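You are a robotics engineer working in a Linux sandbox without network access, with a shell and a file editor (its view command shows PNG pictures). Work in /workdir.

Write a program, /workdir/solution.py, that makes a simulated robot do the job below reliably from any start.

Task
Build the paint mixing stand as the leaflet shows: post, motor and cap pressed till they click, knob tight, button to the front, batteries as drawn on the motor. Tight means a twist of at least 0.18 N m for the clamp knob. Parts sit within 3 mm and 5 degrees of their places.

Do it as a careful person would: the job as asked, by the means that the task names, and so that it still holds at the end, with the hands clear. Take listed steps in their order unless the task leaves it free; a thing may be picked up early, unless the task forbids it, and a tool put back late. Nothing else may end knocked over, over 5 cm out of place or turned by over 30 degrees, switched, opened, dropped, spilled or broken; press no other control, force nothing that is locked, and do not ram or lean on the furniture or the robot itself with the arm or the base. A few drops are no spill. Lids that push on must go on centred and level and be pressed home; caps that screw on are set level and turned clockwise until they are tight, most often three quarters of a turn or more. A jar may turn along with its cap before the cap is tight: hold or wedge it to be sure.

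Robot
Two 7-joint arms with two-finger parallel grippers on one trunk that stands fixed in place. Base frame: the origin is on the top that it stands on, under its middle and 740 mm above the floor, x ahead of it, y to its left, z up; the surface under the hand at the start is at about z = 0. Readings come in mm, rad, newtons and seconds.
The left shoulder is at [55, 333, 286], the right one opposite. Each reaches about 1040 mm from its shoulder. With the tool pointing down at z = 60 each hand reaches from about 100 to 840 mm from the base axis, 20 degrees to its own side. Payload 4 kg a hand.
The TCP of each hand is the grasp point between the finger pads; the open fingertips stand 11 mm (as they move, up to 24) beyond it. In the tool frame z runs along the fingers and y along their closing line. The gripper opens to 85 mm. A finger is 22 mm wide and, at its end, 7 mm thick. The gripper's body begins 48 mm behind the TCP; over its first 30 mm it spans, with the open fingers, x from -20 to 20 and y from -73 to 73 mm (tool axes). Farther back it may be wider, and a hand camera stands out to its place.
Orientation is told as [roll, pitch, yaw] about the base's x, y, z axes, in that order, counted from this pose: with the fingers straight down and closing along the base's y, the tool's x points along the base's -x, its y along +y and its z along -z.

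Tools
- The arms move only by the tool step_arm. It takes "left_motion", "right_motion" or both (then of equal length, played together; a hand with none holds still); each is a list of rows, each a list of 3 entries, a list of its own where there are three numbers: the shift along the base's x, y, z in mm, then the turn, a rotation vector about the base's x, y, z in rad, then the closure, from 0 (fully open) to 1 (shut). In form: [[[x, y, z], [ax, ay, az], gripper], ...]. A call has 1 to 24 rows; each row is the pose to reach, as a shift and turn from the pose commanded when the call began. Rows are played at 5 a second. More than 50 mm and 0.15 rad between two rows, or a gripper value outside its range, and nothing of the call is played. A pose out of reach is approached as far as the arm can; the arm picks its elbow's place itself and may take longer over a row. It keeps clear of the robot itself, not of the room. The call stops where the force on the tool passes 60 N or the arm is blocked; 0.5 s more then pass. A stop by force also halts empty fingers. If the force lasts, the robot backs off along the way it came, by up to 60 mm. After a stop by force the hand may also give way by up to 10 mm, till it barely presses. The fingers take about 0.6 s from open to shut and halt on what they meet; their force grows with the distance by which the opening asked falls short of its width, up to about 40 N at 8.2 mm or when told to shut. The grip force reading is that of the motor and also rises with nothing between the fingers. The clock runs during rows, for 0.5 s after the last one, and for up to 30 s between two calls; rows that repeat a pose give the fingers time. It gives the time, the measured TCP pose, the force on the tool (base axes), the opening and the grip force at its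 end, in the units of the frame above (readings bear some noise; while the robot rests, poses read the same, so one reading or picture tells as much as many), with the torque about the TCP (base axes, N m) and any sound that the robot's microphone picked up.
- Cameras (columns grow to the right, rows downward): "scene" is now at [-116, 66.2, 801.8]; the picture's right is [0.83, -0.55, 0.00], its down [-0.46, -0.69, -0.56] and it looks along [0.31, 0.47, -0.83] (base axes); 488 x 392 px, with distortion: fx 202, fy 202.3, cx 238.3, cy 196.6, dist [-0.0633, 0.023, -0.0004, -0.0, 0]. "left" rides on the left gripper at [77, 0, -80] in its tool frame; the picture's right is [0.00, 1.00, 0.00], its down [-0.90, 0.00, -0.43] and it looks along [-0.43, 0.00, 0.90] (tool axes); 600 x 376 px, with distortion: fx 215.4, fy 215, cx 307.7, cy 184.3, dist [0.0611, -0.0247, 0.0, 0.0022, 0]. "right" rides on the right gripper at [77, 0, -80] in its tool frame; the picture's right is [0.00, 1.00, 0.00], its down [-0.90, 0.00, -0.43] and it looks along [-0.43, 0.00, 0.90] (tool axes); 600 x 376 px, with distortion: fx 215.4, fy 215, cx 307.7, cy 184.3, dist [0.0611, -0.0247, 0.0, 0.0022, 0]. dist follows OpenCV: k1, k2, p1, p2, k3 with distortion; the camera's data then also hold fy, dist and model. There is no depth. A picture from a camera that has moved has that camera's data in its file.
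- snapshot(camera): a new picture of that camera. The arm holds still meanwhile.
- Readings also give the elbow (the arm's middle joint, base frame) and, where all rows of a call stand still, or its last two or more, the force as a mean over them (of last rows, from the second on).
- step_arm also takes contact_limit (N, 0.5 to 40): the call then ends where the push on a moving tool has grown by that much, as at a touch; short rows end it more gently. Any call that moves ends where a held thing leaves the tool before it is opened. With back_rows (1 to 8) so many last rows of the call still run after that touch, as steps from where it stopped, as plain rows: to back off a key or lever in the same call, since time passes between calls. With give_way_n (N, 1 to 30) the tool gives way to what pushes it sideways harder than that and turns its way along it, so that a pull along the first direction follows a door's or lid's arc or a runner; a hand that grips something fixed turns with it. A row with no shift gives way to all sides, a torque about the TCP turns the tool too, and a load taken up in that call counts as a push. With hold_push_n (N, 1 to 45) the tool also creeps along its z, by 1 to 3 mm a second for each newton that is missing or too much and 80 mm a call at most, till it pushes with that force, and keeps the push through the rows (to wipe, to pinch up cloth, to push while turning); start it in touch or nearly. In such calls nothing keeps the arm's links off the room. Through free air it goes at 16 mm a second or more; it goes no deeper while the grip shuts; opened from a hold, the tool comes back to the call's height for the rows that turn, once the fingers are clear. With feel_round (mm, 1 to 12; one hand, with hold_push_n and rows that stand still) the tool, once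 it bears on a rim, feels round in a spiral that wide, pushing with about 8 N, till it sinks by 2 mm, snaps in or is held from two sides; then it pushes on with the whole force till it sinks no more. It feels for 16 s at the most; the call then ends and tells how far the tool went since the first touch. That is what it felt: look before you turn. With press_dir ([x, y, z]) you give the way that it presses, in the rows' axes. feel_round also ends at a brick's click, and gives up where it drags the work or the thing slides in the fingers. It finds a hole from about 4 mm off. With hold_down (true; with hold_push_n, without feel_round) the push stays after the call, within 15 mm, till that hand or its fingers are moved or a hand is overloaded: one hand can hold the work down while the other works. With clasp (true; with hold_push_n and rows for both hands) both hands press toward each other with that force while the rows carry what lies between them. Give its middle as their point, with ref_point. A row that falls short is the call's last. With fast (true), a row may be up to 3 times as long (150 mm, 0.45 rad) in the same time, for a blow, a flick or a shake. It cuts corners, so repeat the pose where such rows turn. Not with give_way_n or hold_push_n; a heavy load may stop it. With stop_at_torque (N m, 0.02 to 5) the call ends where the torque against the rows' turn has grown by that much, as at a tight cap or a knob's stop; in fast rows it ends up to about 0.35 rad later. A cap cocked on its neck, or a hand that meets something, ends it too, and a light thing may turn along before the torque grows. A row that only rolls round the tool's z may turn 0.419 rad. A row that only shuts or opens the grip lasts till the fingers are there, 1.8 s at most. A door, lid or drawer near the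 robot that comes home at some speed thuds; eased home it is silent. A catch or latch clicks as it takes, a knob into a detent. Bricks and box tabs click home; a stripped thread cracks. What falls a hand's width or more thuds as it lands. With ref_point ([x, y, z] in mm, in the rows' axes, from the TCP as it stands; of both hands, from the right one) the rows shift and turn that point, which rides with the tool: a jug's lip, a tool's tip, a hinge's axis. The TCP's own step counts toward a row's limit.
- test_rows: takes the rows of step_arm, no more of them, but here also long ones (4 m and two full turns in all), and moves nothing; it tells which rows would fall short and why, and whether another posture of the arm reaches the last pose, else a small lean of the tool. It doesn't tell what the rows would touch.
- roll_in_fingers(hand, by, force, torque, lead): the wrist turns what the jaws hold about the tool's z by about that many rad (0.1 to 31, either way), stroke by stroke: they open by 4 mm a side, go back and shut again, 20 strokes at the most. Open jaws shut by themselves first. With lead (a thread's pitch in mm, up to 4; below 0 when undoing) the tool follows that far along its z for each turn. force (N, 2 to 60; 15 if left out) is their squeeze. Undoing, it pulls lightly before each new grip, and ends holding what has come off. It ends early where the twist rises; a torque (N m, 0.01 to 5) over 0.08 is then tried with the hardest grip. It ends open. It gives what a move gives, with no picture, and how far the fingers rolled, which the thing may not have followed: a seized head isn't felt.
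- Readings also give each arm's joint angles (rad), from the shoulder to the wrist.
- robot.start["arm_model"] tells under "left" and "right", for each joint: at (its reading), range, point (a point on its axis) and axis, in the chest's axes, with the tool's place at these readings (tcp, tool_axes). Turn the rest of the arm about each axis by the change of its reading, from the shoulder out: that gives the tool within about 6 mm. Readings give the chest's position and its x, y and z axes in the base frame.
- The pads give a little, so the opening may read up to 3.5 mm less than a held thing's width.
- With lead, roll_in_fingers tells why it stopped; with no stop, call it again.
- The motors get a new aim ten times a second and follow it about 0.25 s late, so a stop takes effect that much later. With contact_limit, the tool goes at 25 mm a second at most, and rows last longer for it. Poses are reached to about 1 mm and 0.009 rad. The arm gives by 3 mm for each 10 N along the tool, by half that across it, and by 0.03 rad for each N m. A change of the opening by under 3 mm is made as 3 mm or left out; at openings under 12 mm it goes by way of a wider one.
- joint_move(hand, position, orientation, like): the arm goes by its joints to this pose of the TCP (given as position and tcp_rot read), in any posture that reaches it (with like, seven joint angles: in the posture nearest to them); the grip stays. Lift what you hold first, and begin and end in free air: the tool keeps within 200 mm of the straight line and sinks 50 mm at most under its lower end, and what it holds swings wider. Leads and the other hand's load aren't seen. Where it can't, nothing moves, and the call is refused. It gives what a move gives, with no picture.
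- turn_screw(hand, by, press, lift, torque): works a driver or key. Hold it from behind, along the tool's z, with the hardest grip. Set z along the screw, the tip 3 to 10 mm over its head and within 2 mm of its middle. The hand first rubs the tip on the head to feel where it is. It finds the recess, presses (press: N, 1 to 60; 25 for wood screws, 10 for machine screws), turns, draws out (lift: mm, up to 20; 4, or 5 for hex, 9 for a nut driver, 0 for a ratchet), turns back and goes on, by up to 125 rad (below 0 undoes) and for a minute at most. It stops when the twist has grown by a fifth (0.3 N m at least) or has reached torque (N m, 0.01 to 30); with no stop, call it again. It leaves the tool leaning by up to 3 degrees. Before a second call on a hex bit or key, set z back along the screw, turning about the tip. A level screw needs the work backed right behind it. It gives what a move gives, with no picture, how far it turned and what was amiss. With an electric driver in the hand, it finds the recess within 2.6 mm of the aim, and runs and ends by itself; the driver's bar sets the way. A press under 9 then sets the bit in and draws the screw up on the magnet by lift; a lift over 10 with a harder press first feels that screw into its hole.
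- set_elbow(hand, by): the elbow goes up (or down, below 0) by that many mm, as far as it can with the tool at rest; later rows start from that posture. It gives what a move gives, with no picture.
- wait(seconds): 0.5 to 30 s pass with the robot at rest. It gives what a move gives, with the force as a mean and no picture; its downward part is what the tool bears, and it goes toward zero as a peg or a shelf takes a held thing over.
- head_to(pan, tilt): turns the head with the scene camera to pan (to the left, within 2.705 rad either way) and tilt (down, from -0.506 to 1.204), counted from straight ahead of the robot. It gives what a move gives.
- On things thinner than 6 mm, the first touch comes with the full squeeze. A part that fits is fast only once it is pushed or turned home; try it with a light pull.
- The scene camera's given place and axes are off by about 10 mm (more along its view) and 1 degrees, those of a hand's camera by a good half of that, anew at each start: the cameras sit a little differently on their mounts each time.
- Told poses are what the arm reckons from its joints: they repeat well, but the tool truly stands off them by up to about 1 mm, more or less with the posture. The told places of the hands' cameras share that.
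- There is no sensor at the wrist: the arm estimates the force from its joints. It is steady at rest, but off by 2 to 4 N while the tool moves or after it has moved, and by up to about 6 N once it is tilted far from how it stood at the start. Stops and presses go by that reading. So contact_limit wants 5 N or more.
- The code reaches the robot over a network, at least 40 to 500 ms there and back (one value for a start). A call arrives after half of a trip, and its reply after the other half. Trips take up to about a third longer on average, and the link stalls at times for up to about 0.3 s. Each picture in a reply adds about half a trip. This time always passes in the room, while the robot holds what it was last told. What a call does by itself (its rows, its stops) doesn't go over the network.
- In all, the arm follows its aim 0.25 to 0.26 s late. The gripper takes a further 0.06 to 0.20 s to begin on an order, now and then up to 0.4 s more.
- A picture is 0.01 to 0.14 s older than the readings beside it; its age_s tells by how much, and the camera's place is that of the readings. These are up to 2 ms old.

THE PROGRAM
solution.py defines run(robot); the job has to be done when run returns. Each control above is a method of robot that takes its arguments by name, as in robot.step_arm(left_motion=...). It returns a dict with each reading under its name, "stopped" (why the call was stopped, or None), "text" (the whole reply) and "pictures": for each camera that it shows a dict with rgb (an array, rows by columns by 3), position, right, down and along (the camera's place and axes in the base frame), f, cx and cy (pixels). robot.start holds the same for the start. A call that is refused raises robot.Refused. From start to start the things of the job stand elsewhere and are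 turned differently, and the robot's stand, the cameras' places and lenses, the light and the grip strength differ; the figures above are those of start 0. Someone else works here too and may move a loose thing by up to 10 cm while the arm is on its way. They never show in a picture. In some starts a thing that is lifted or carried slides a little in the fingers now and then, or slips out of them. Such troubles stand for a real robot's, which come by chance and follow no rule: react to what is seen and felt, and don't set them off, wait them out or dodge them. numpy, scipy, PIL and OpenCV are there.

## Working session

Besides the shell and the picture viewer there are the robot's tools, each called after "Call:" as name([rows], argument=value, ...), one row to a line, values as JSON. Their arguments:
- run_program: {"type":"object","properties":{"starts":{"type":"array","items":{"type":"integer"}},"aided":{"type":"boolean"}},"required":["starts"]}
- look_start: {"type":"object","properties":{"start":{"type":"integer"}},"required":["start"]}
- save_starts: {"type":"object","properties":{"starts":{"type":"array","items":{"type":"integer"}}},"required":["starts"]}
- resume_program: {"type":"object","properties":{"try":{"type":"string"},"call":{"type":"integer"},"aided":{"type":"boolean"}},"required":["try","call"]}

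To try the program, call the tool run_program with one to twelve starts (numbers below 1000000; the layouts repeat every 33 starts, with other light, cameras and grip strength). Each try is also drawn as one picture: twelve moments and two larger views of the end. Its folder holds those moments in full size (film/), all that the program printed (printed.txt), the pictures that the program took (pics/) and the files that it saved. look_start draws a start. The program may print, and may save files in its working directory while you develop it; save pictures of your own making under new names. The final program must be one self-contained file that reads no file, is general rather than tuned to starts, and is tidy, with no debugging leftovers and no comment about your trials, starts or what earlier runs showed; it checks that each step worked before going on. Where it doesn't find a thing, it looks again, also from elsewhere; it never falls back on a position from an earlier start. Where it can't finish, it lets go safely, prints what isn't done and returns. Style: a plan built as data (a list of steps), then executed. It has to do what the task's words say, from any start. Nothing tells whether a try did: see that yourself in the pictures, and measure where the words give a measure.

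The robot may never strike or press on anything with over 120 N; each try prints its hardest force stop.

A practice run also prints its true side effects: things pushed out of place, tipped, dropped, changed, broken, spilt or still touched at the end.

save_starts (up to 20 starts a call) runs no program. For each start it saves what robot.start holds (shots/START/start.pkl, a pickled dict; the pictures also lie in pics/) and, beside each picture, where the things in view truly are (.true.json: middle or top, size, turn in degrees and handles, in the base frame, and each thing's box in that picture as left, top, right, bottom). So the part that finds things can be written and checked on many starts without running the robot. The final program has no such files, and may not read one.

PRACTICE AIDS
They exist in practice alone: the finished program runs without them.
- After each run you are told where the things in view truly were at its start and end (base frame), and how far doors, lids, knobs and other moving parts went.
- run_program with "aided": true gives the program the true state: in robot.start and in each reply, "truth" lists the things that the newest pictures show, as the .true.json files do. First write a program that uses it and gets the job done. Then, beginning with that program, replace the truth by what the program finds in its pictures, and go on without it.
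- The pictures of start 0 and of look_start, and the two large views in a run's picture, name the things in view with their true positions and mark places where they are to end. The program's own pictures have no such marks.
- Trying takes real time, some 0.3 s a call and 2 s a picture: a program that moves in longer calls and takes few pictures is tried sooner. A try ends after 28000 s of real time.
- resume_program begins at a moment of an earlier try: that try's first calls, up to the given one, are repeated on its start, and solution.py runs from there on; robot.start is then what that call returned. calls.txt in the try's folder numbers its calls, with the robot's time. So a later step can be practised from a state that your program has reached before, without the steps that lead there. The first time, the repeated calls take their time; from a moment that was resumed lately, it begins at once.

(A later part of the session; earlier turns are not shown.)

View /workdir/dev/m.png

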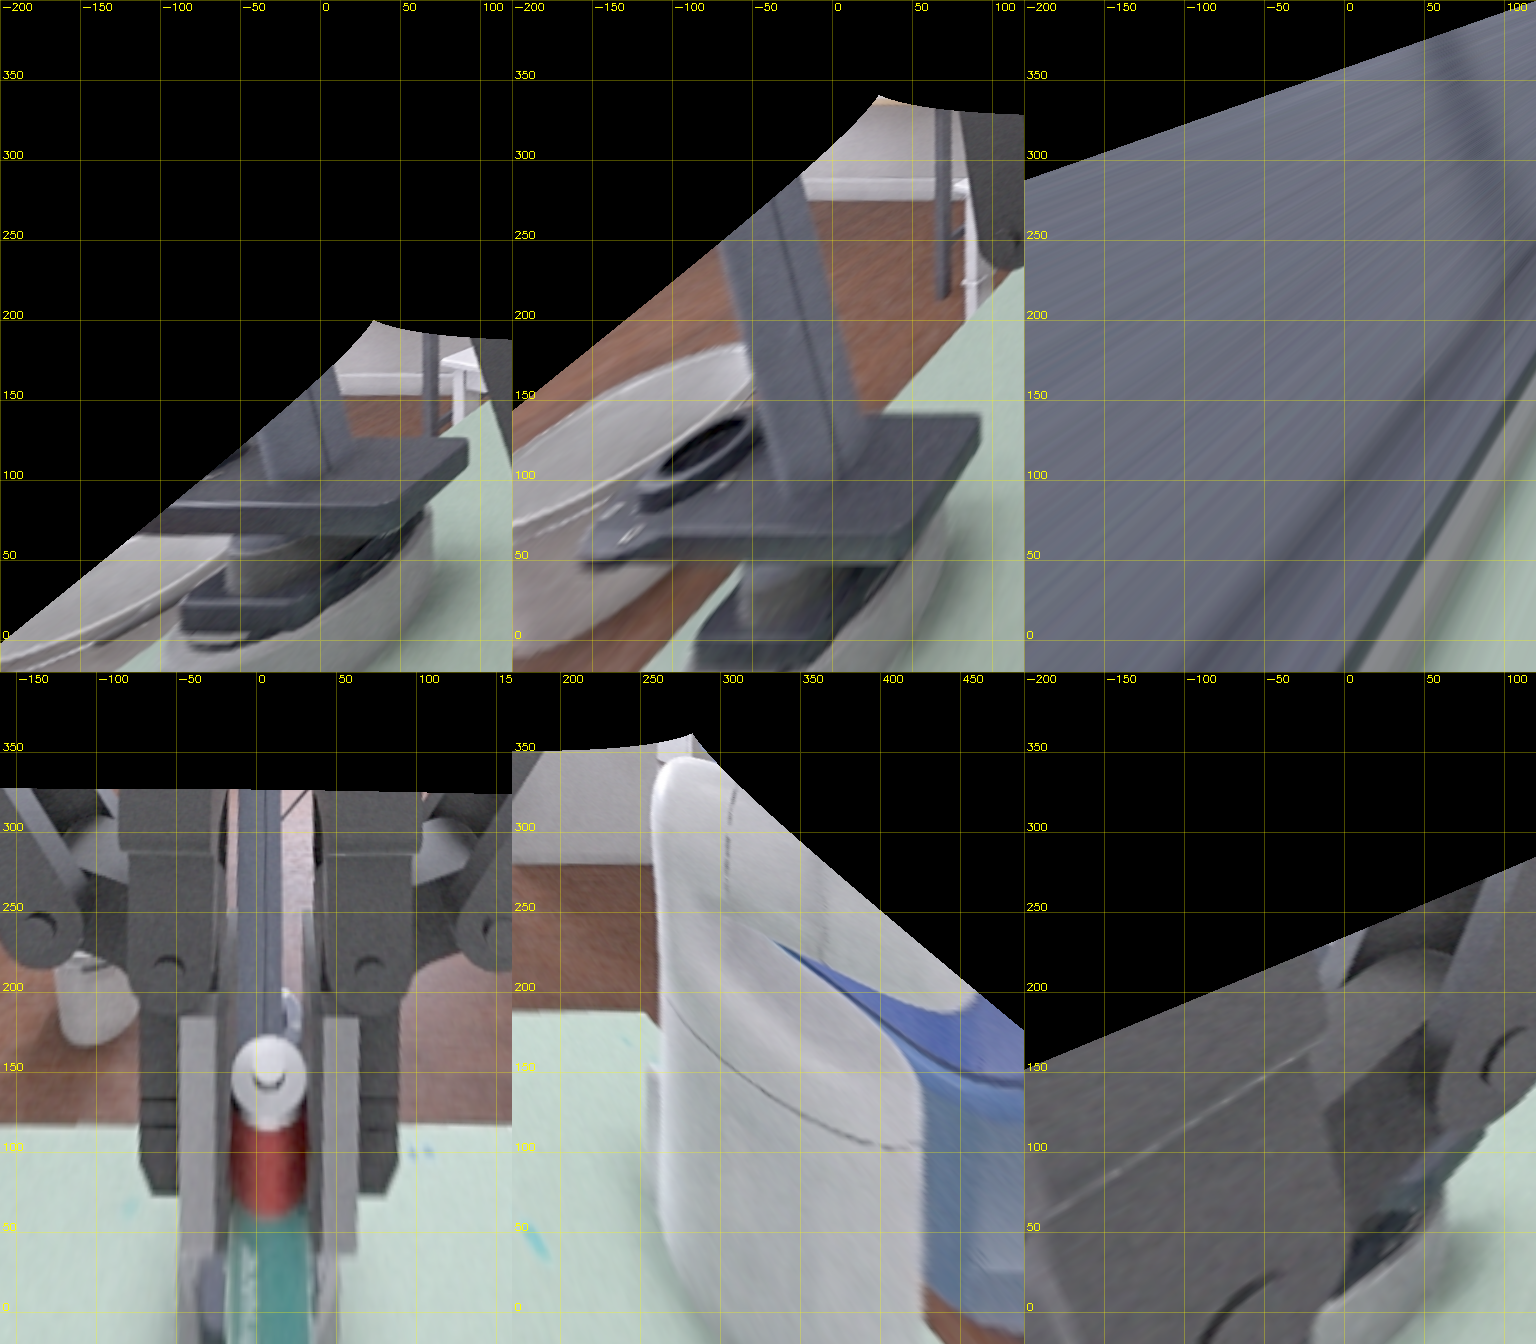

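```bash
cd /workdir && ls -la . src dev | head -120 && cat src/a_geom.py src/c_view.py src/e_kin.py
```

```text
.:
total 60
drwxr-xr-x  8 agent agent  4096 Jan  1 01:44 .
drwxr-xr-x 22 root  root   4096 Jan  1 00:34 ..
drwxr-xr-x  2 agent agent  4096 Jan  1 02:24 dev
drwxr-xr-x  2 agent agent  4096 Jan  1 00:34 pics
drwxr-xr-x 11 agent agent  4096 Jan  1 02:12 runs
drwxr-xr-x 35 agent agent  4096 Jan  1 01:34 shots
-rw-r--r--  1 agent agent 27229 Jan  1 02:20 solution.py
drwxr-xr-x  2 agent agent  4096 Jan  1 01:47 src
drwxr-xr-x  3 agent agent  4096 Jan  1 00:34 start0

dev:
total 35492
drwxr-xr-x 2 agent agent     4096 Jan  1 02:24 .
drwxr-xr-x 8 agent agent     4096 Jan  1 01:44 ..
-rw-r--r-- 1 agent agent     4866 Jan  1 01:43 ba.py
-rw-r--r-- 1 agent agent 31958812 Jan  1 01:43 ba_004_start1.pkl
-rw-r--r-- 1 agent agent      600 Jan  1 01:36 e1.py
-rw-r--r-- 1 agent agent     1880 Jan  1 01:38 e2.py
-rw-r--r-- 1 agent agent     2049 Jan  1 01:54 e3.py
-rw-r--r-- 1 agent agent     2571 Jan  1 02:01 e4.py
-rw-r--r-- 1 agent agent      680 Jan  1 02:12 e5.py
-rw-r--r-- 1 agent agent     1464 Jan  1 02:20 e6.py
-rw-r--r-- 1 agent agent      953 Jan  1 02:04 ehead.py
-rw-r--r-- 1 agent agent     1278 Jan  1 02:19 emodels.py
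-rw-r--r-- 1 agent agent     1321 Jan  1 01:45 f1.py
-rw-r--r-- 1 agent agent     2135 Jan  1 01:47 f2.py
-rw-r--r-- 1 agent agent      994 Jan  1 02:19 f3.py
-rw-r--r-- 1 agent agent     1207 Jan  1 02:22 g1.py
-rw-r--r-- 1 agent agent     1154 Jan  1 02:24 g2.py
-rw-r--r-- 1 agent agent      876 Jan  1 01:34 list.py
-rw-r--r-- 1 agent agent    35974 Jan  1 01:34 list.txt
-rw-r--r-- 1 agent agent  1548573 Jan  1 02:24 m.png
-rw-r--r-- 1 agent agent  2678486 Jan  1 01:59 m2.png
-rw-r--r-- 1 agent agent     1361 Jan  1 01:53 maps.py
-rw-r--r-- 1 agent agent      738 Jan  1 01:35 mont.py
-rw-r--r-- 1 agent agent     3523 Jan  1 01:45 off.py
-rw-r--r-- 1 agent agent     1206 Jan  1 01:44 ortho.py
-rw-r--r-- 1 agent agent      745 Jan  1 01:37 sh.py
-rw-r--r-- 1 agent agent      835 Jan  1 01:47 t1.py
-rw-r--r-- 1 agent agent      618 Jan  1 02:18 t2.py
-rw-r--r-- 1 agent agent     1934 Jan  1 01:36 xlib.py
-rw-r--r-- 1 agent agent     4470 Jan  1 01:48 xlib2.py

src:
total 36
drwxr-xr-x 2 agent agent 4096 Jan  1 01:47 .
drwxr-xr-x 8 agent agent 4096 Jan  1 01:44 ..
-rw-r--r-- 1 agent agent 6216 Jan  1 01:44 a_geom.py
-rw-r--r-- 1 agent agent 8478 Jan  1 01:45 c_view.py
-rw-r--r-- 1 agent agent 4370 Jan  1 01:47 e_kin.py
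import itertools
import math
from dataclasses import dataclass

import cv2
import numpy as np
from scipy import ndimage
from scipy.spatial.transform import Rotation

# ----------------------------------------------------------------------------
# Poses: 4 x 4 matrices, millimetres
# ----------------------------------------------------------------------------

X, Y, Z = np.eye(3)
TOOL_DOWN = np.diag([-1.0, 1.0, -1.0])


def unit(v):
    return v / np.maximum(np.linalg.norm(v, axis=-1, keepdims=True), 1e-12)


def pose(position=(0, 0, 0), axes=None):
    T = np.eye(4)
    T[:3, 3] = position
    if axes is not None:
        T[:3, :3] = axes
    return T


def shift(x=0.0, y=0.0, z=0.0):
    return pose((x, y, z))


def turn(axis, degrees):
    return pose(axes=cv2.Rodrigues(np.asarray(axis, float) * math.radians(degrees))[0])


def nudge(v):
    """The pose of a shift v[:3] and a rotation vector v[3:]."""
    return pose(v[:3], cv2.Rodrigues(np.asarray(v[3:], float))[0])


def inverse(T):
    return pose(-T[:3, :3].T @ T[:3, 3], T[:3, :3].T)


def apply(T, points):
    return np.asarray(points, float) @ T[:3, :3].T + T[:3, 3]


def rotation_between(A, B):
    """The rotation vector, in base axes, that turns pose A into pose B."""
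    return Rotation.from_matrix(B[:3, :3] @ A[:3, :3].T).as_rotvec()


def gap(A, B):
    """How far two poses are apart: (mm, degrees)."""
    return (float(np.linalg.norm(A[:3, 3] - B[:3, 3])),
            math.degrees(np.linalg.norm(rotation_between(A, B))))


def blend(A, B, t):
    return pose(A[:3, 3] + t * (B[:3, 3] - A[:3, 3]),
                cv2.Rodrigues(rotation_between(A, B) * t)[0] @ A[:3, :3])


def heading(T):
    return math.degrees(math.atan2(T[1, 0], T[0, 0]))


def lean(T):
    """Degrees between a pose's z axis and the vertical."""
    return math.degrees(math.acos(np.clip(T[2, 2], -1, 1)))


# ----------------------------------------------------------------------------
# Shapes: solids lofted through rings of points
# ----------------------------------------------------------------------------

def rectangle(sx, sy, z, x=0.0, y=0.0):
    return np.array([[x + a * sx / 2, y + b * sy / 2, z] for a, b in ((1, -1), (1, 1), (-1, 1), (-1, -1))])


def circle(diameter, z, x=0.0, y=0.0, sides=24):
    a = np.arange(sides) * 2 * math.pi / sides
    r = diameter / 2 * (2 / (1 + math.cos(math.pi / sides)) if sides > 8 else 1)
    return np.c_[x + r * np.cos(a), y + r * np.sin(a), np.full(sides, float(z))]


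class Shape:
    """Triangles with colours (to tell what hides what) and edges (to be matched to pictures)."""

    def __init__(self):
        self.triangles = np.zeros((0, 3, 3))
        self.colours = []
        self.ends = np.zeros((0, 2, 3))
        self.normals = np.zeros((0, 2, 3))
        self.sharp = np.zeros(0, bool)

    def add_edge(self, a, b, n1, n2, sharp):
        self.ends = np.concatenate([self.ends, [[a, b]]])
        self.normals = np.concatenate([self.normals, [[n1, n2]]])
        self.sharp = np.append(self.sharp, sharp)

    def add_face(self, corners, colour):
        fan = [[corners[0], corners[k], corners[k + 1]] for k in range(1, len(corners) - 1)]
        self.triangles = np.concatenate([self.triangles, fan])
        self.colours += [colour] * len(fan)

    def loft(self, rings, colour, bottom=True, top=True, plain=()):
        """Joins rings that run anticlockwise, outside first from the bottom up.

        The colour is one name or one for each band. Rings listed in plain carry no edges."""
        n, bands = len(rings[0]), len(rings) - 1
        colours = [colour] * bands if isinstance(colour, str) else colour
        normals = []
        for low, high, paint in zip(rings, rings[1:], colours):
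            low2, high2 = np.roll(low, -1, 0), np.roll(high, -1, 0)
            normals.append(unit(np.cross(high2 - low, high - low2)))
            for k in range(n):
                self.add_face([low[k], low2[k], high2[k], high[k]], paint)
                before, after = normals[-1][k - 1], normals[-1][k]
                if abs(high[k][2] - low[k][2]) > 1e-6:
                    self.add_edge(low[k], high[k], before, after, before @ after < 0.8)
        if bottom:
            self.add_face(rings[0][::-1], colours[0])
        if top:
            self.add_face(rings[-1], colours[-1])
        sides = [np.tile(-Z if bottom else Z, (n, 1))] + normals + [np.tile(Z, (n, 1))]
        paints = [colours[0]] + list(colours) + [colours[-1]]
        for j, ring in enumerate(rings):
            if j not in plain:
                for k in range(n):
                    n1, n2 = sides[j][k], sides[j + 1][k]
                    self.add_edge(ring[k], ring[(k + 1) % n], n1, n2, n1 @ n2 < 0.8 or paints[j] != paints[j + 1])
        return self

    def outline(self, ring, normal):
        """An edge drawn on a face: the rim of a hole or of a mark."""
        for a, b in zip(ring, np.roll(ring, -1, 0)):
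            self.add_edge(a, b, normal, normal, True)
        return self

    def join(self, other, T=np.eye(4)):
        self.triangles = np.concatenate([self.triangles, apply(T, other.triangles)])
        self.colours = self.colours + other.colours
        self.ends = np.concatenate([self.ends, apply(T, other.ends)])
        self.normals = np.concatenate([self.normals, other.normals @ T[:3, :3].T])
        self.sharp = np.concatenate([self.sharp, other.sharp])
        return self


def hidden(eye, points, triangles, margin=0.6):
    """Which points have one of the triangles between them and the eye."""
    if len(triangles) == 0 or len(points) == 0:
        return np.zeros(len(points), bool)
    corners = triangles - eye
    normal = np.cross(corners[:, 1] - corners[:, 0], corners[:, 2] - corners[:, 0])
    depth = np.einsum('ij,ij->i', normal, corners[:, 0])
    facing = depth < -1e-9
    corners, normal, depth = corners[facing], normal[facing], depth[facing]
    rays = points - eye
    reach = np.linalg.norm(rays, axis=1, keepdims=True)
    rays = rays / reach
    inside = (rays @ normal.T) * (reach - margin) < depth
    for k in range(3):
        inside &= rays @ unit(np.cross(corners[:, k], corners[:, (k + 1) % 3])).T < 1e-7
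    return inside.any(axis=1)
# ----------------------------------------------------------------------------
# Pictures, and fitting shapes to their edges
# ----------------------------------------------------------------------------

CAMERA_MOUNT = pose((77, 0, -80), np.array(
    [[0, -math.cos(0.445), -math.sin(0.445)], [1, 0, 0], [0, -math.sin(0.445), math.cos(0.445)]]))


class View:
    """One picture with its lens, and the camera's pose in the base frame."""

    def __init__(self, picture, camera, hand=None, tool=None, opening=None):
        self.rgb = np.asarray(picture['rgb'], np.float32)
        self.smooth = cv2.GaussianBlur(self.rgb, (0, 0), 0.6)
        self.focal = np.array([picture['f'], picture.get('fy', picture['f'])], float)
        self.centre = np.array([picture['cx'], picture['cy']], float)
        self.dist = np.array(picture.get('dist', np.zeros(5)), float)
        self.camera, self.hand, self.tool, self.opening = camera, hand, tool, opening
        self.blocked = np.zeros(self.rgb.shape[:2], bool)

    def pixels(self, local):
        """Pixels of points given in the camera's own frame."""
        depth = np.maximum(local[..., 2], 1.0)
        x, y = np.clip(local[..., 0] / depth, -2, 2), np.clip(local[..., 1] / depth, -2, 2)
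        r = np.minimum(x * x + y * y, 3.2)
        k1, k2, p1, p2, k3 = self.dist
        gain = 1 + r * (k1 + r * (k2 + r * k3))
        u = x * gain + 2 * p1 * x * y + p2 * (r + 2 * x * x)
        v = y * gain + p1 * (r + 2 * y * y) + 2 * p2 * x * y
        return np.stack([u, v], -1) * self.focal + self.centre

    def project(self, points):
        """Pixels of base-frame points, and whether each lies in the clear part of the picture."""
        local = apply(inverse(self.camera), points)
        uv = self.pixels(local)
        height, width = self.blocked.shape
        u, v = np.rint(uv[..., 0]).astype(int), np.rint(uv[..., 1]).astype(int)
        seen = (local[..., 2] > 15) & (u > 2) & (u < width - 3) & (v > 2) & (v < height - 3)
        seen &= ~self.blocked[np.clip(v, 0, height - 1), np.clip(u, 0, width - 1)]
        return uv, seen

    def sample(self, image, uv):
        flat = np.asarray(uv, np.float32).reshape(-1, 2)
        padded = np.pad(flat, ((0, -len(flat) % 512), (0, 0))).reshape(-1, 512, 2)
        values = cv2.remap(image, padded, None, cv2.INTER_LINEAR, borderMode=cv2.BORDER_REPLICATE)
        return values.reshape((-1,) + image.shape[2:])[:len(flat)].reshape(uv.shape[:-1] + image.shape[2:])


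@dataclass
class Marks:
    """Points on the visible edges of a shape, each with the picture's edges found across it."""
    edge: np.ndarray
    along: np.ndarray
    points: np.ndarray
    normal: np.ndarray
    found: np.ndarray
    strength: np.ndarray
    weight: np.ndarray


def mark_edges(view, shape, T, reach, screens=None, spacing=5.0):
    """Looks for picture edges within reach pixels of the shape's edges at pose T."""
    to_camera = inverse(view.camera) @ T
    eye = inverse(to_camera)[:3, 3]
    facing = np.einsum('ekj,ej->ek', shape.normals, eye - shape.ends.mean(1)) > 0
    shown = np.flatnonzero(np.where(shape.sharp, facing.any(1), facing[:, 0] != facing[:, 1]))
    ends = view.pixels(apply(to_camera, shape.ends[shown]))
    length = np.minimum(np.linalg.norm(ends[:, 1] - ends[:, 0], axis=1), 400)
    count = np.where(length > 1.2, np.maximum(1, np.rint(length / spacing)), 0).astype(int)
    edge = np.repeat(shown, count)
    along = (np.arange(len(edge)) - np.repeat(np.cumsum(count) - count, count) + 0.5) / np.repeat(count, count)
    span = np.repeat(length / np.maximum(count, 1), count)
    direction = shape.ends[edge, 1] - shape.ends[edge, 0]
    points = shape.ends[edge, 0] + along[:, None] * direction
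    uv, keep = view.project(apply(T, points))
    keep[keep] = ~hidden(eye, points[keep], shape.triangles)
    if screens is not None:
        keep[keep] = ~hidden(view.camera[:3, 3], apply(T, points[keep]), screens, margin=1.5)
    if not keep.any():
        return None
    edge, along, points, uv, span, direction = (a[keep] for a in (edge, along, points, uv, span, direction))
    tangent = unit(view.pixels(apply(to_camera, points + 0.1 * unit(direction))) - uv)
    normal = tangent[:, ::-1] * [1, -1]

    offsets = np.arange(-math.ceil(reach) - 1.5, math.ceil(reach) + 1.6, 0.5)
    sideways = np.linspace(-0.4, 0.4, 5)[None, :, None] * span[:, None, None] * tangent[:, None]
    grid = uv[:, None, None] + sideways[:, :, None] + offsets[None, None, :, None] * normal[:, None, None]
    profile = view.sample(view.smooth, grid).mean(1)
    slope = np.linalg.norm(profile[:, 2:] - profile[:, :-2], axis=2)
    left, middle, right = slope[:, :-2], slope[:, 1:-1], slope[:, 2:]
    peak = np.where((middle >= left) & (middle > right), middle, 0)
    place = offsets[2:-2] + 0.25 * (left - right) / np.minimum(left - 2 * middle + right, -1e-6)
    best = np.argsort(-peak, axis=1)[:, :4]
    found = np.take_along_axis(place, best, 1) + np.einsum('ij,ij->i', uv, normal)[:, None]

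    between = uv[None] - uv[:, None]
    across = np.abs(np.einsum('ijk,ik->ij', between, normal))
    crowded = ((np.abs(np.einsum('ijk,ik->ij', between, tangent)) < 0.6 * spacing)
               & (np.abs(tangent @ tangent.T) > 0.9) & (across > 0.7) & (across < 2.6) & (edge[None] != edge[:, None])
               & (np.abs(np.einsum('ijk,ik->ij', between, tangent)) < 3 * across))
    weight = np.minimum(span / spacing, 1.0) * np.where(crowded.any(1), 0.15, 1.0)
    return Marks(edge, along, points, normal, found, np.take_along_axis(peak, best, 1), weight)


def match(marks, uv, spread):
    """For marks now lying at uv: the offset to the likeliest picture edge, and how far to trust it."""
    offset = marks.found - np.einsum('ij,ij->i', uv, marks.normal)[:, None]
    clear = marks.strength ** 2 / (marks.strength ** 2 + 5.0 ** 2)
    likely = clear * (marks.strength + 1e-6) ** 0.3 * np.exp(-0.5 * (offset / spread) ** 2)
    pick = np.argmax(likely, axis=1)[:, None]
    offset, clear = np.take_along_axis(offset, pick, 1)[:, 0], np.take_along_axis(clear, pick, 1)[:, 0]
    return offset, clear * np.exp(-0.5 * (offset / spread) ** 2)


@dataclass
class Fit:
    pose: np.ndarray
    support: float
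    count: float
    sigma: np.ndarray


def fit(shape, T, views, sigma, reaches=(6, 3, 2), screens=None, pivot=np.zeros(3), prior=None):
    """Moves a shape from pose T till its edges lie on those of the pictures.

    sigma holds the doubt about the pose along and about the shape's own axes (mm, degrees),
    taken at its point pivot; prior is the pose that this doubt is about, T if left out."""
    scale = np.r_[sigma[:3], np.radians(sigma[3:])].astype(float)
    centred, back = shift(*pivot), shift(*-np.asarray(pivot, float))
    origin = (T if prior is None else prior) @ centred
    start = inverse(origin) @ T @ centred
    x = np.r_[start[:3, 3], Rotation.from_matrix(start[:3, :3]).as_rotvec()] / scale
    support = count = 0.0
    information = np.eye(6)
    for reach in reaches:
        T = origin @ nudge(x * scale) @ back
        seen = [(view, mark_edges(view, shape, T, reach, screens)) for view in views]
        seen = [(view, marks) for view, marks in seen if marks is not None]
        if not seen:
            return Fit(T, 0.0, 0.0, np.array(sigma, float))
        for spread in np.geomspace(0.7 * reach, 0.3 * reach, 4):
            tried = [origin @ nudge(x * scale + d) @ back for d in np.r_[np.zeros((1, 6)), np.eye(6) * 1e-4]]
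            information, pull = np.eye(6), -x
            support = count = 0.0
            for view, marks in seen:
                to_camera = inverse(view.camera) @ np.array(tried)
                uv = view.pixels(marks.points @ to_camera[:, :3, :3].transpose(0, 2, 1) + to_camera[:, None, :3, 3])
                offset, trust = match(marks, uv[0], spread)
                slope = np.einsum('kij,ij->ik', uv[1:] - uv[0], marks.normal) / 1e-4 * scale
                weight = marks.weight * trust / max(spread, 0.6) ** 2
                information = information + slope.T @ (slope * weight[:, None])
                pull = pull + slope.T @ (weight * offset)
                support += marks.weight @ match(marks, uv[0], 0.8)[1]
                count += marks.weight.sum()
            x = x + np.linalg.solve(information, pull)
    doubt = np.sqrt(np.diag(np.linalg.inv(information))) * np.array(sigma)
    return Fit(origin @ nudge(x * scale) @ back, support / max(count, 1e-6), count, doubt)
# ----------------------------------------------------------------------------
# The arms' kinematics
# ----------------------------------------------------------------------------

class Chain:
    """One arm's joints, for many postures at a time."""

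    def __init__(self, model, chest):
        self.at = np.array(model['at'], float)
        self.low, self.high = np.array(model['range'], float).T
        self.points = apply(chest, model['point'])
        self.axes = unit(np.array(model['axis'], float)) @ chest[:3, :3].T
        axes = Rotation.from_matrix(np.array(model['tool_axes'], float).T).as_matrix()
        self.tool = chest @ pose(model['tcp'], axes)
        self.cross = np.array([np.cross(np.eye(3), axis) for axis in self.axes])
        self.shoulder = self.points[1]

    def forward(self, q):
        """The tool's poses, and each joint's point and axis."""
        R, t = np.tile(np.eye(3), (len(q), 1, 1)), np.zeros((len(q), 3))
        points, axes = [], []
        for angle, point, axis, K in zip((q - self.at).T, self.points, self.axes, self.cross):
            points.append(R @ point + t)
            axes.append(R @ axis)
            R = R @ (np.eye(3) + np.sin(angle)[:, None, None] * K + (1 - np.cos(angle))[:, None, None] * (K @ K))
            t = points[-1] - R @ point
        T = np.tile(np.eye(4), (len(q), 1, 1))
        T[:, :3, :3], T[:, :3, 3] = R @ self.tool[:3, :3], R @ self.tool[:3, 3] + t
        return T, np.stack(points, 1), np.stack(axes, 1)

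    def solve(self, goals, q, rounds=12, upright=0.0):
        """The postures nearest to q that reach the goals, and whether they do; upright draws the elbow up."""
        q = np.array(q, float)
        for k in range(rounds + 1):
            T, points, axes = self.forward(q)
            twist = Rotation.from_matrix(goals[:, :3, :3] @ T[:, :3, :3].transpose(0, 2, 1)).as_rotvec()
            error = np.c_[(goals[:, :3, 3] - T[:, :3, 3]) / 300, twist]
            size = np.linalg.norm(error, axis=1)
            if k == rounds or (size.max() < 1e-3 and not upright):
                return q, size < 6e-3
            J = np.concatenate([np.cross(axes, T[:, None, :3, 3] - points) / 300, axes], 2).transpose(0, 2, 1)
            back = J.transpose(0, 2, 1) @ np.linalg.inv(J @ J.transpose(0, 2, 1) + 2e-4 * np.eye(6))
            drift = np.zeros_like(q)
            drift[:, 2] = -q[:, 2] * (upright if k < rounds - 3 else 0)
            step = drift + np.einsum('nij,nj->ni', back, error - np.einsum('nij,nj->ni', J, drift))
            q += step / np.maximum(1, np.abs(step).max(1, keepdims=True) / 0.5)

    def postures(self, goals):
        """Elbow-up postures that reach the goals, and whether they do."""
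        wrist = goals[:, :3, 3] - goals[:, :3, 2] * np.linalg.norm(self.tool[:3, 3] - self.points[5]) - self.shoulder
        upper, fore = (np.linalg.norm(self.points[k + 2] - self.points[k]) for k in (1, 3))
        far = np.linalg.norm(wrist, axis=1)
        q = np.zeros((len(goals), 7))
        q[:, 3] = np.arccos(np.clip((far ** 2 - upper ** 2 - fore ** 2) / (2 * upper * fore), -0.99, 0.99))
        q[:, 1] = np.arccos(wrist[:, 2] / far) - np.arctan2(fore * np.sin(q[:, 3]), upper + fore * np.cos(q[:, 3]))
        q[:, 0] = np.arctan2(wrist[:, 1], wrist[:, 0]) * np.sign(self.axes[0][2])
        _, _, axes = self.forward(q)
        forearm = axes[:, 4] * np.sign(self.axes[6] @ self.tool[:3, 2])
        q[:, 5] = np.arccos(np.clip(np.einsum('ij,ij->i', forearm, goals[:, :3, 2]), -1, 1))
        q[:, 4] = angle_about(axes[:, 4], axes[:, 5], np.cross(forearm, goals[:, :3, 2]))
        T, _, axes = self.forward(q)
        q[:, 6] = angle_about(axes[:, 6], T[:, :3, 0], goals[:, :3, 0])
        q, reached = self.solve(goals, q, rounds=6)
        q[:, 6] = (q[:, 6] + math.pi) % (2 * math.pi) - math.pi
        return q, reached

    def slack(self, q):
        """How far each posture is from its nearest joint stop; the elbow counts as if farther."""
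        room = np.minimum(q - self.low, self.high - q)
        return (room * [1, 1, 1, 3, 1, 2, 1]).min(-1)


def angle_about(axis, a, b):
    return np.arctan2(np.einsum('ij,ij->i', axis, np.cross(a, b)), np.einsum('ij,ij->i', a, b))


def tool_pose(position, yaw=0.0, pitch=0.0, roll=0.0):
    return shift(*position) @ turn(Z, yaw) @ turn(Y, pitch) @ turn(X, roll) @ pose(axes=TOOL_DOWN)
```

```bash
cd /workdir && cat dev/xlib2.py dev/ehead.py dev/emodels.py dev/e6.py dev/maps.py dev/sh.py
```

```text
import pickle
np.set_printoptions(suppress=True,linewidth=200,precision=2)
def tipz(w): return 11+math.sqrt(57.49**2-(37-(85.4-w)/2)**2)-44
class Ex:
    def __init__(s,robot):
        s.r=robot; s.last=robot.start; s.shots=[]
        s.g={h:(0. if s.last[h+'_width']>84 else 1.) for h in('left','right')}
        m=robot.start.get('arm_model') or ARM_MODEL
        chest=pose((0,0.1,285.8))
        s.ch={h:Chain(m[h],chest) for h in('left','right')}
    def T(s,h): return pose(s.last[h+'_position'],Rotation.from_euler('xyz',s.last[h+'_tcp_rot']).as_matrix()@TOOL_DOWN)
    def q(s,h): return np.array(s.last[h+'_joint angles'])
    def show(s,h,tag=''):
        l=s.last
        extra=[t for t in l['text'].split('\n') if not t.startswith(('time','left','right','chest','head','truth'))]
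        print(tag,'t',l['time'],h,l[h+'_position'],np.round(np.degrees(l[h+'_tcp_rot']),1),'F',l[h+'_ft_force'],'T',l[h+'_ft_torque'],'w',l[h+'_width'],l[h+'_finger_force'],'q',s.q(h),extra)
    def step(s,h,rows,**kw):
        s.last=s.r.step_arm(**{h+'_motion':[[[float(a) for a in d],[float(a) for a in w],float(s.g[h])] for d,w in rows]},**kw); return s.last
    def go(s,h,G,step=45,ang=0.14,**kw):
        for it in range(6):
            T=s.T(h);d=G[:3,3]-T[:3,3];w=rotation_between(T,G)
            n=max(1,int(np.ceil(max(np.linalg.norm(d)/step,np.linalg.norm(w)/ang))))
            s.step(h,[(d*k/n,w*k/n) for k in range(1,min(n,24)+1)],**kw)
            if s.last['stopped']: s.show(h,'STOP')
            if n<=24 or s.last['stopped']: break
    def fine(s,h,G,n=3):
        for i in range(n):
            s.go(h,G)
            if gap(s.T(h),G)[0]<0.3 and gap(s.T(h),G)[1]<0.15: break
    def rel(s,h,d,**kw): s.go(h,shift(*d)@s.T(h),**kw)
    def grip(s,h,w):
        s.g[h]=float(np.clip(1-w/85,0,1)); s.step(h,[(np.zeros(3),np.zeros(3))]*2)
    def jm(s,h,G):
        q,ok=s.ch[h].postures(G[None]);q=np.clip(q[0],-3,3)
        try:
            s.last=s.r.joint_move(hand=h,position=[float(a) for a in G[:3,3]],orientation=[float(a) for a in Rotation.from_matrix(G[:3,:3]@TOOL_DOWN).as_euler('xyz')],like=[float(a) for a in q])
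            s.show(h,f'jm like {q}')
        except s.r.Refused as e: print('REFUSED',h,G[:3,3],q,e); return False
        return True
    def snap(s,h,tag='',held=None):
        r=s.r.snapshot(camera=h); d=dict(r['pictures'][h]); d['tag']=tag; d['hand']=h
        d['tools']={k:s.T(k) for k in('left','right')}; d['widths']={k:s.last[k+'_width'] for k in('left','right')}
        if h!='scene': T=s.T(h); d['tcp'],d['R']=T[:3,3],T[:3,:3]; d['width']=s.last[h+'_width']
        d['truth']=r.get('truth'); d['held']=held
        s.shots.append(d); return d
    def truth(s,*names):
        r=s.r.snapshot(camera='scene')
        for t in r.get('truth') or []:
            if t['name'] in names: print('   TRUE',t)
    def save(s): pickle.dump(s.shots,open('shots.pkl','wb'))
ARM_MODEL={'left': {'at': [-0.12933, 0.24487, -0.66026, 1.49226, 0.14992, 1.45944, 2.60735], 'range': [[-3.05433, 3.05433], [-2.19911, 2.19911], [-3.05433, 3.05433], [0.03491, 2.53073], [-3.05433, 3.05433], [-2.04204, 2.04204], [-3.05433, 3.05433]], 'point': [[60.0, 330.0, -128.3], [59.3, 335.3, 0.0], [109.0, 348.2, 204.1], [156.5, 349.3, 409.2], [331.6, 238.5, 386.2], [422.1, 184.8, 374.1], [421.5, 184.9, 206.6]], 'axis': [[0.0, 0.0, -1.0], [-0.1289, 0.9917, 0.0], [0.2403, 0.0312, 0.9702], [0.4883, 0.8599, -0.1487], [0.8552, -0.5054, -0.1147], [0.5088, 0.8609, -0.0002], [-0.0032, 0.0017, -1.0]], 'slides': [False, False, False, False, False, False, False], 'tcp': [421.0, 185.2, 64.6], 'tool_axes': [[-1.0, -0.0005, 0.0032], [-0.0005, 1.0, 0.0017], [-0.0032, 0.0017, -1.0]]}, 'right': {'at': [-0.14294, 0.33231, -0.7758, 1.55701, 0.23632, 1.35036, 2.48448], 'range': [[-3.05433, 3.05433], [-2.19911, 2.19911], [-3.05433, 3.05433], [0.03491, 2.53073], [-3.05433, 3.05433], [-2.04204, 2.04204], [-3.05433, 3.05433]], 'point':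 [[60.0, -330.0, -128.3], [59.2, -335.3, 0.0], [126.2, -351.4, 198.9], [190.6, -356.1, 399.2], [348.0, -226.7, 354.9], [429.7, -163.4, 331.6], [429.4, -163.4, 164.1]], 'axis': [[0.0, 0.0, 1.0], [0.1425, 0.9898, 0.0], [-0.3229, 0.0465, -0.9453], [-0.5535, 0.8009, 0.2284], [-0.7721, -0.5963, 0.2198], [-0.6112, 0.7915, 0.0001], [0.001, 0.0007, 1.0]], 'slides': [False, False, False, False, False, False, False], 'tcp': [429.3, -163.5, 22.1], 'tool_axes': [[-1.0, -0.0005, 0.001], [-0.0005, 1.0, -0.0007], [-0.001, -0.0007, -1.0]]}}
def run(robot):
    x=Ex(robot)
    try: main(x)
    finally: x.save()
L,R='left','right'
def up(G,z): return shift(z=z-G[2,3])@G
def to(x,h,G,**kw):
    x.go(h,G,**kw); print('   err',x.T(h)[:3,3]-G[:3,3],rotation_between(G,x.T(h))*1000)
def pick(x,h,G,opening,ask,high=340,name=''):
    x.grip(h,opening); x.jm(h,up(G,high)); to(x,h,shift(z=40)@G); to(x,h,G,contact_limit=10)
    x.grip(h,ask); x.show(h,name+' grip'); x.snap(h,name+' gripped')
    D=inverse(G)@x.T(h)
    x.go(h,up(x.T(h),high)); x.show(h,name+' up')
    return D
def down(x,h,d,**kw):
    x.rel(h,(0,0,-d),**kw); x.show(h,f'down {d} {kw}')
def push(x,h,n,rows=10,**kw):
    x.step(h,[(np.zeros(3),np.zeros(3))]*rows,hold_push_n=n,**kw); x.show(h,f'push {n} {kw}')
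def spin(x,h,a,n=None,rate=0.2,**kw):
    k=max(1,int(abs(a)/rate+.99))
    x.step(h,[(np.zeros(3),np.array([0,0,a*(i+1)/k])) for i in range(k)],**({'hold_push_n':n} if n else {}),**kw); x.show(h,f'spin {a} {n} {kw}')
CAL={'left':[0.17,-1.88,5.31,.0023,.0042,.0075],'right':[2.27,0.37,-8.75,-.0006,-.0049,.0013]}
def view_of(d):
    cam=pose(d['position'],np.c_[d['right'],d['down'],d['along']]);cam[:3,:3]=Rotation.from_matrix(cam[:3,:3]).as_matrix()
    v=View(d,cam@nudge(CAL[d['hand']]),d['hand'],d['tools'][d['hand']],d['width']);v.tag=d['tag'];return v
def squircle(sx,sy,z,p,sides=24):
    a=np.arange(sides)*2*math.pi/sides;c,s=np.cos(a),np.sin(a)
    return np.c_[sx/2*np.sign(c)*np.abs(c)**(2/p),sy/2*np.sign(s)*np.abs(s)**(2/p),np.full(sides,z)]
def motor(d0=36,di=27.7,d1=36.2,z1=35,z2=64,z3=93.8,z4=102,L=42,W=26.2,l=37.4,w=21.8):
    s=Shape().loft([circle(d0,0),circle(d1,z1),squircle(L-.5,W-.5,z2,8)],'white',top=False,plain=(1,2)).outline(circle(di,0),-Z)
    s.loft([rectangle(L,W,z2),rectangle(L,W,z3)],'slate')
    return s.loft([rectangle(l,w,z3),rectangle(l,w,z4)],'slate',False)
def tr(x,h,*names):
    r=x.r.snapshot(camera=h)
    for t in r.get('truth') or []:
        if t['name'] in names: print('   TRUE',t['name'],t['centre'],t['yaw'],t['tilt'],t['foot_top_z'])
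def aimcam(target,dist,yaw,pitch=0,off=0.3,roll=0):
    P=tool_pose((0,0,0),yaw,pitch,roll); cam=P@CAMERA_MOUNT
    P[:3,3]=np.array(target,float)-unit(cam[:3,2]-cam[:3,1]*off)*dist-cam[:3,3]
    return P
def main(x):
    x.g[L]=1-45/85; x.g[R]=1-60/85
    x.go(L,up(x.T(L),340))
    D=pick(x,L,tool_pose((369,-117,150+tipz(23)),90),50,0,high=360,name='whisk')
    x.snap(L,'whisk held'); x.snap(R,'whisk side')
    G=tool_pose((295,85,150+tipz(23)-30+149),90)@D
    x.go(L,up(G,380)); x.snap(R,'whisk side'); to(x,L,shift(z=20)@G); x.snap(L,'whisk over'); to(x,L,shift(z=4)@G)
    down(x,L,140,contact_limit=6); x.snap(L,'whisk on'); x.grip(L,45); x.go(L,up(G,300)); x.snap(L,'whisk in'); tr(x,L,'long whisk','mixer motor')
    x.jm(L,tool_pose((300,320,300),57))
    x.go(L,tool_pose((290,290,200),57))
    T=shift(284,281,19)@turn(Z,-34)@turn(X,99.2)@shift(0,0,-51)
    f=fit(motor(),T,[view_of(x.snap(L,'motor'))],[3,0.3,3,0.5,3,0.5],reaches=(8,5,3,2)); print(f)
    M=f.pose
    # tool comes from the back and the top
    g=shift(0,0,74)@turn(X,-90)@pose(axes=np.c_[[0,-1,0],[-1,0,0],[0,0,-1]])@shift(0,0,-12)
    G=M@g; print(G)
    x.go(L,tool_pose((300,480,400),57))
    x.grip(R,54); x.jm(R,up(G,300)); x.go(R,shift(z=150)@G); x.go(R,shift(z=50)@G,contact_limit=10); to(x,R,G,contact_limit=8); x.grip(R,0); x.show(R,'motor grip'); x.snap(R,'motor gripped')
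    x.go(R,up(G,300))
    S=shift(140,200)@turn(Z,180)
    G=S@g
    x.go(R,up(G,300)); x.show(R,'turned'); x.snap(R,'motor held'); x.go(R,shift(z=10)@G); down(x,R,20,contact_limit=6); x.grip(R,60); x.go(R,x.T(R)@shift(z=-60)); x.snap(R,'motor stands'); tr(x,R,'mixer motor')
    x.go(R,up(x.T(R),300))
import json,pickle,cv2,numpy as np,sys
sys.path.insert(0,'dev')
from mont import mont
def things(s):
    seen={}
    for c in ('scene','left','right'):
        for t in json.load(open(f'shots/{s}/pics/000_{c}.true.json'))['things']:
            seen[(t['name'],tuple(t['centre']))]=t
    return list(seen.values())
if __name__=='__main__':
  ims=[]
  for s in range(33):
    im=np.full((260,400,3),255,np.uint8);k=0.35
    P=lambda x,y:(int((780-y)*k),int((680-x)*k))
    for c,r in(((0,0),45),((60,330),46),((60,-330),46)): cv2.circle(im,P(*c),int(r*k),(150,150,150),-1)
    for t in things(s):
        n=t['name'];x,y,_=t['centre'];sx,sy,sz=t['size'];a=np.radians(t['yaw'])
        col={'green mixing beaker':(0,200,0),'mixer arm':(200,100,0),'square post':(0,0,255),'clamp knob':(0,0,0),'mixer motor':(0,140,255),'battery cap':(200,0,200),'red-tipped battery':(160,160,0),'mixer stand base':(60,60,60),'whisk holder':(0,120,160)}.get(n,(190,190,190))
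        if 60<t['tilt']<120: sx=sz
        R=np.array([[np.cos(a),-np.sin(a)],[np.sin(a),np.cos(a)]])
        pts=np.array([P(*(R@[u*sx/2,v*sy/2]+[x,y])) for u,v in((1,1),(1,-1),(-1,-1),(-1,1))])
        cv2.polylines(im,[pts],True,col,2 if col!=(190,190,190) else 1)
    cv2.putText(im,str(s),(3,18),0,0.7,(0,0,0),2);cv2.rectangle(im,(0,0),(399,259),(0,0,0),1)
    ims.append(im)
  mont(ims,'dev/m.png',5)
import sys,pickle,cv2,numpy as np
sys.path.insert(0,'dev')
from mont import mont
# usage: sh.py run idx,idx,... cols scale [rot] [crop x0,y0,x1,y1]
S=pickle.load(open(sys.argv[1]+'/shots.pkl','rb'))
idx=[int(i) for i in sys.argv[2].split(',')] if sys.argv[2]!='all' else range(len(S))
ims=[]
for i in idx:
    im=np.ascontiguousarray(S[i]['rgb'][:,:,::-1])
    if len(sys.argv)>6:
        a=list(map(int,sys.argv[6].split(',')));im=im[a[1]:a[3],a[0]:a[2]]
    if len(sys.argv)>5 and sys.argv[5]=='1': im=im[::-1,::-1]
    im=cv2.resize(im,None,fx=float(sys.argv[4]),fy=float(sys.argv[4]),interpolation=cv2.INTER_CUBIC)
    cv2.putText(im,f"{i} {S[i]['tag']}",(3,14),0,0.5,(0,255,255),1)
    ims.append(im)
mont(ims,'dev/m.png',int(sys.argv[3]))
```

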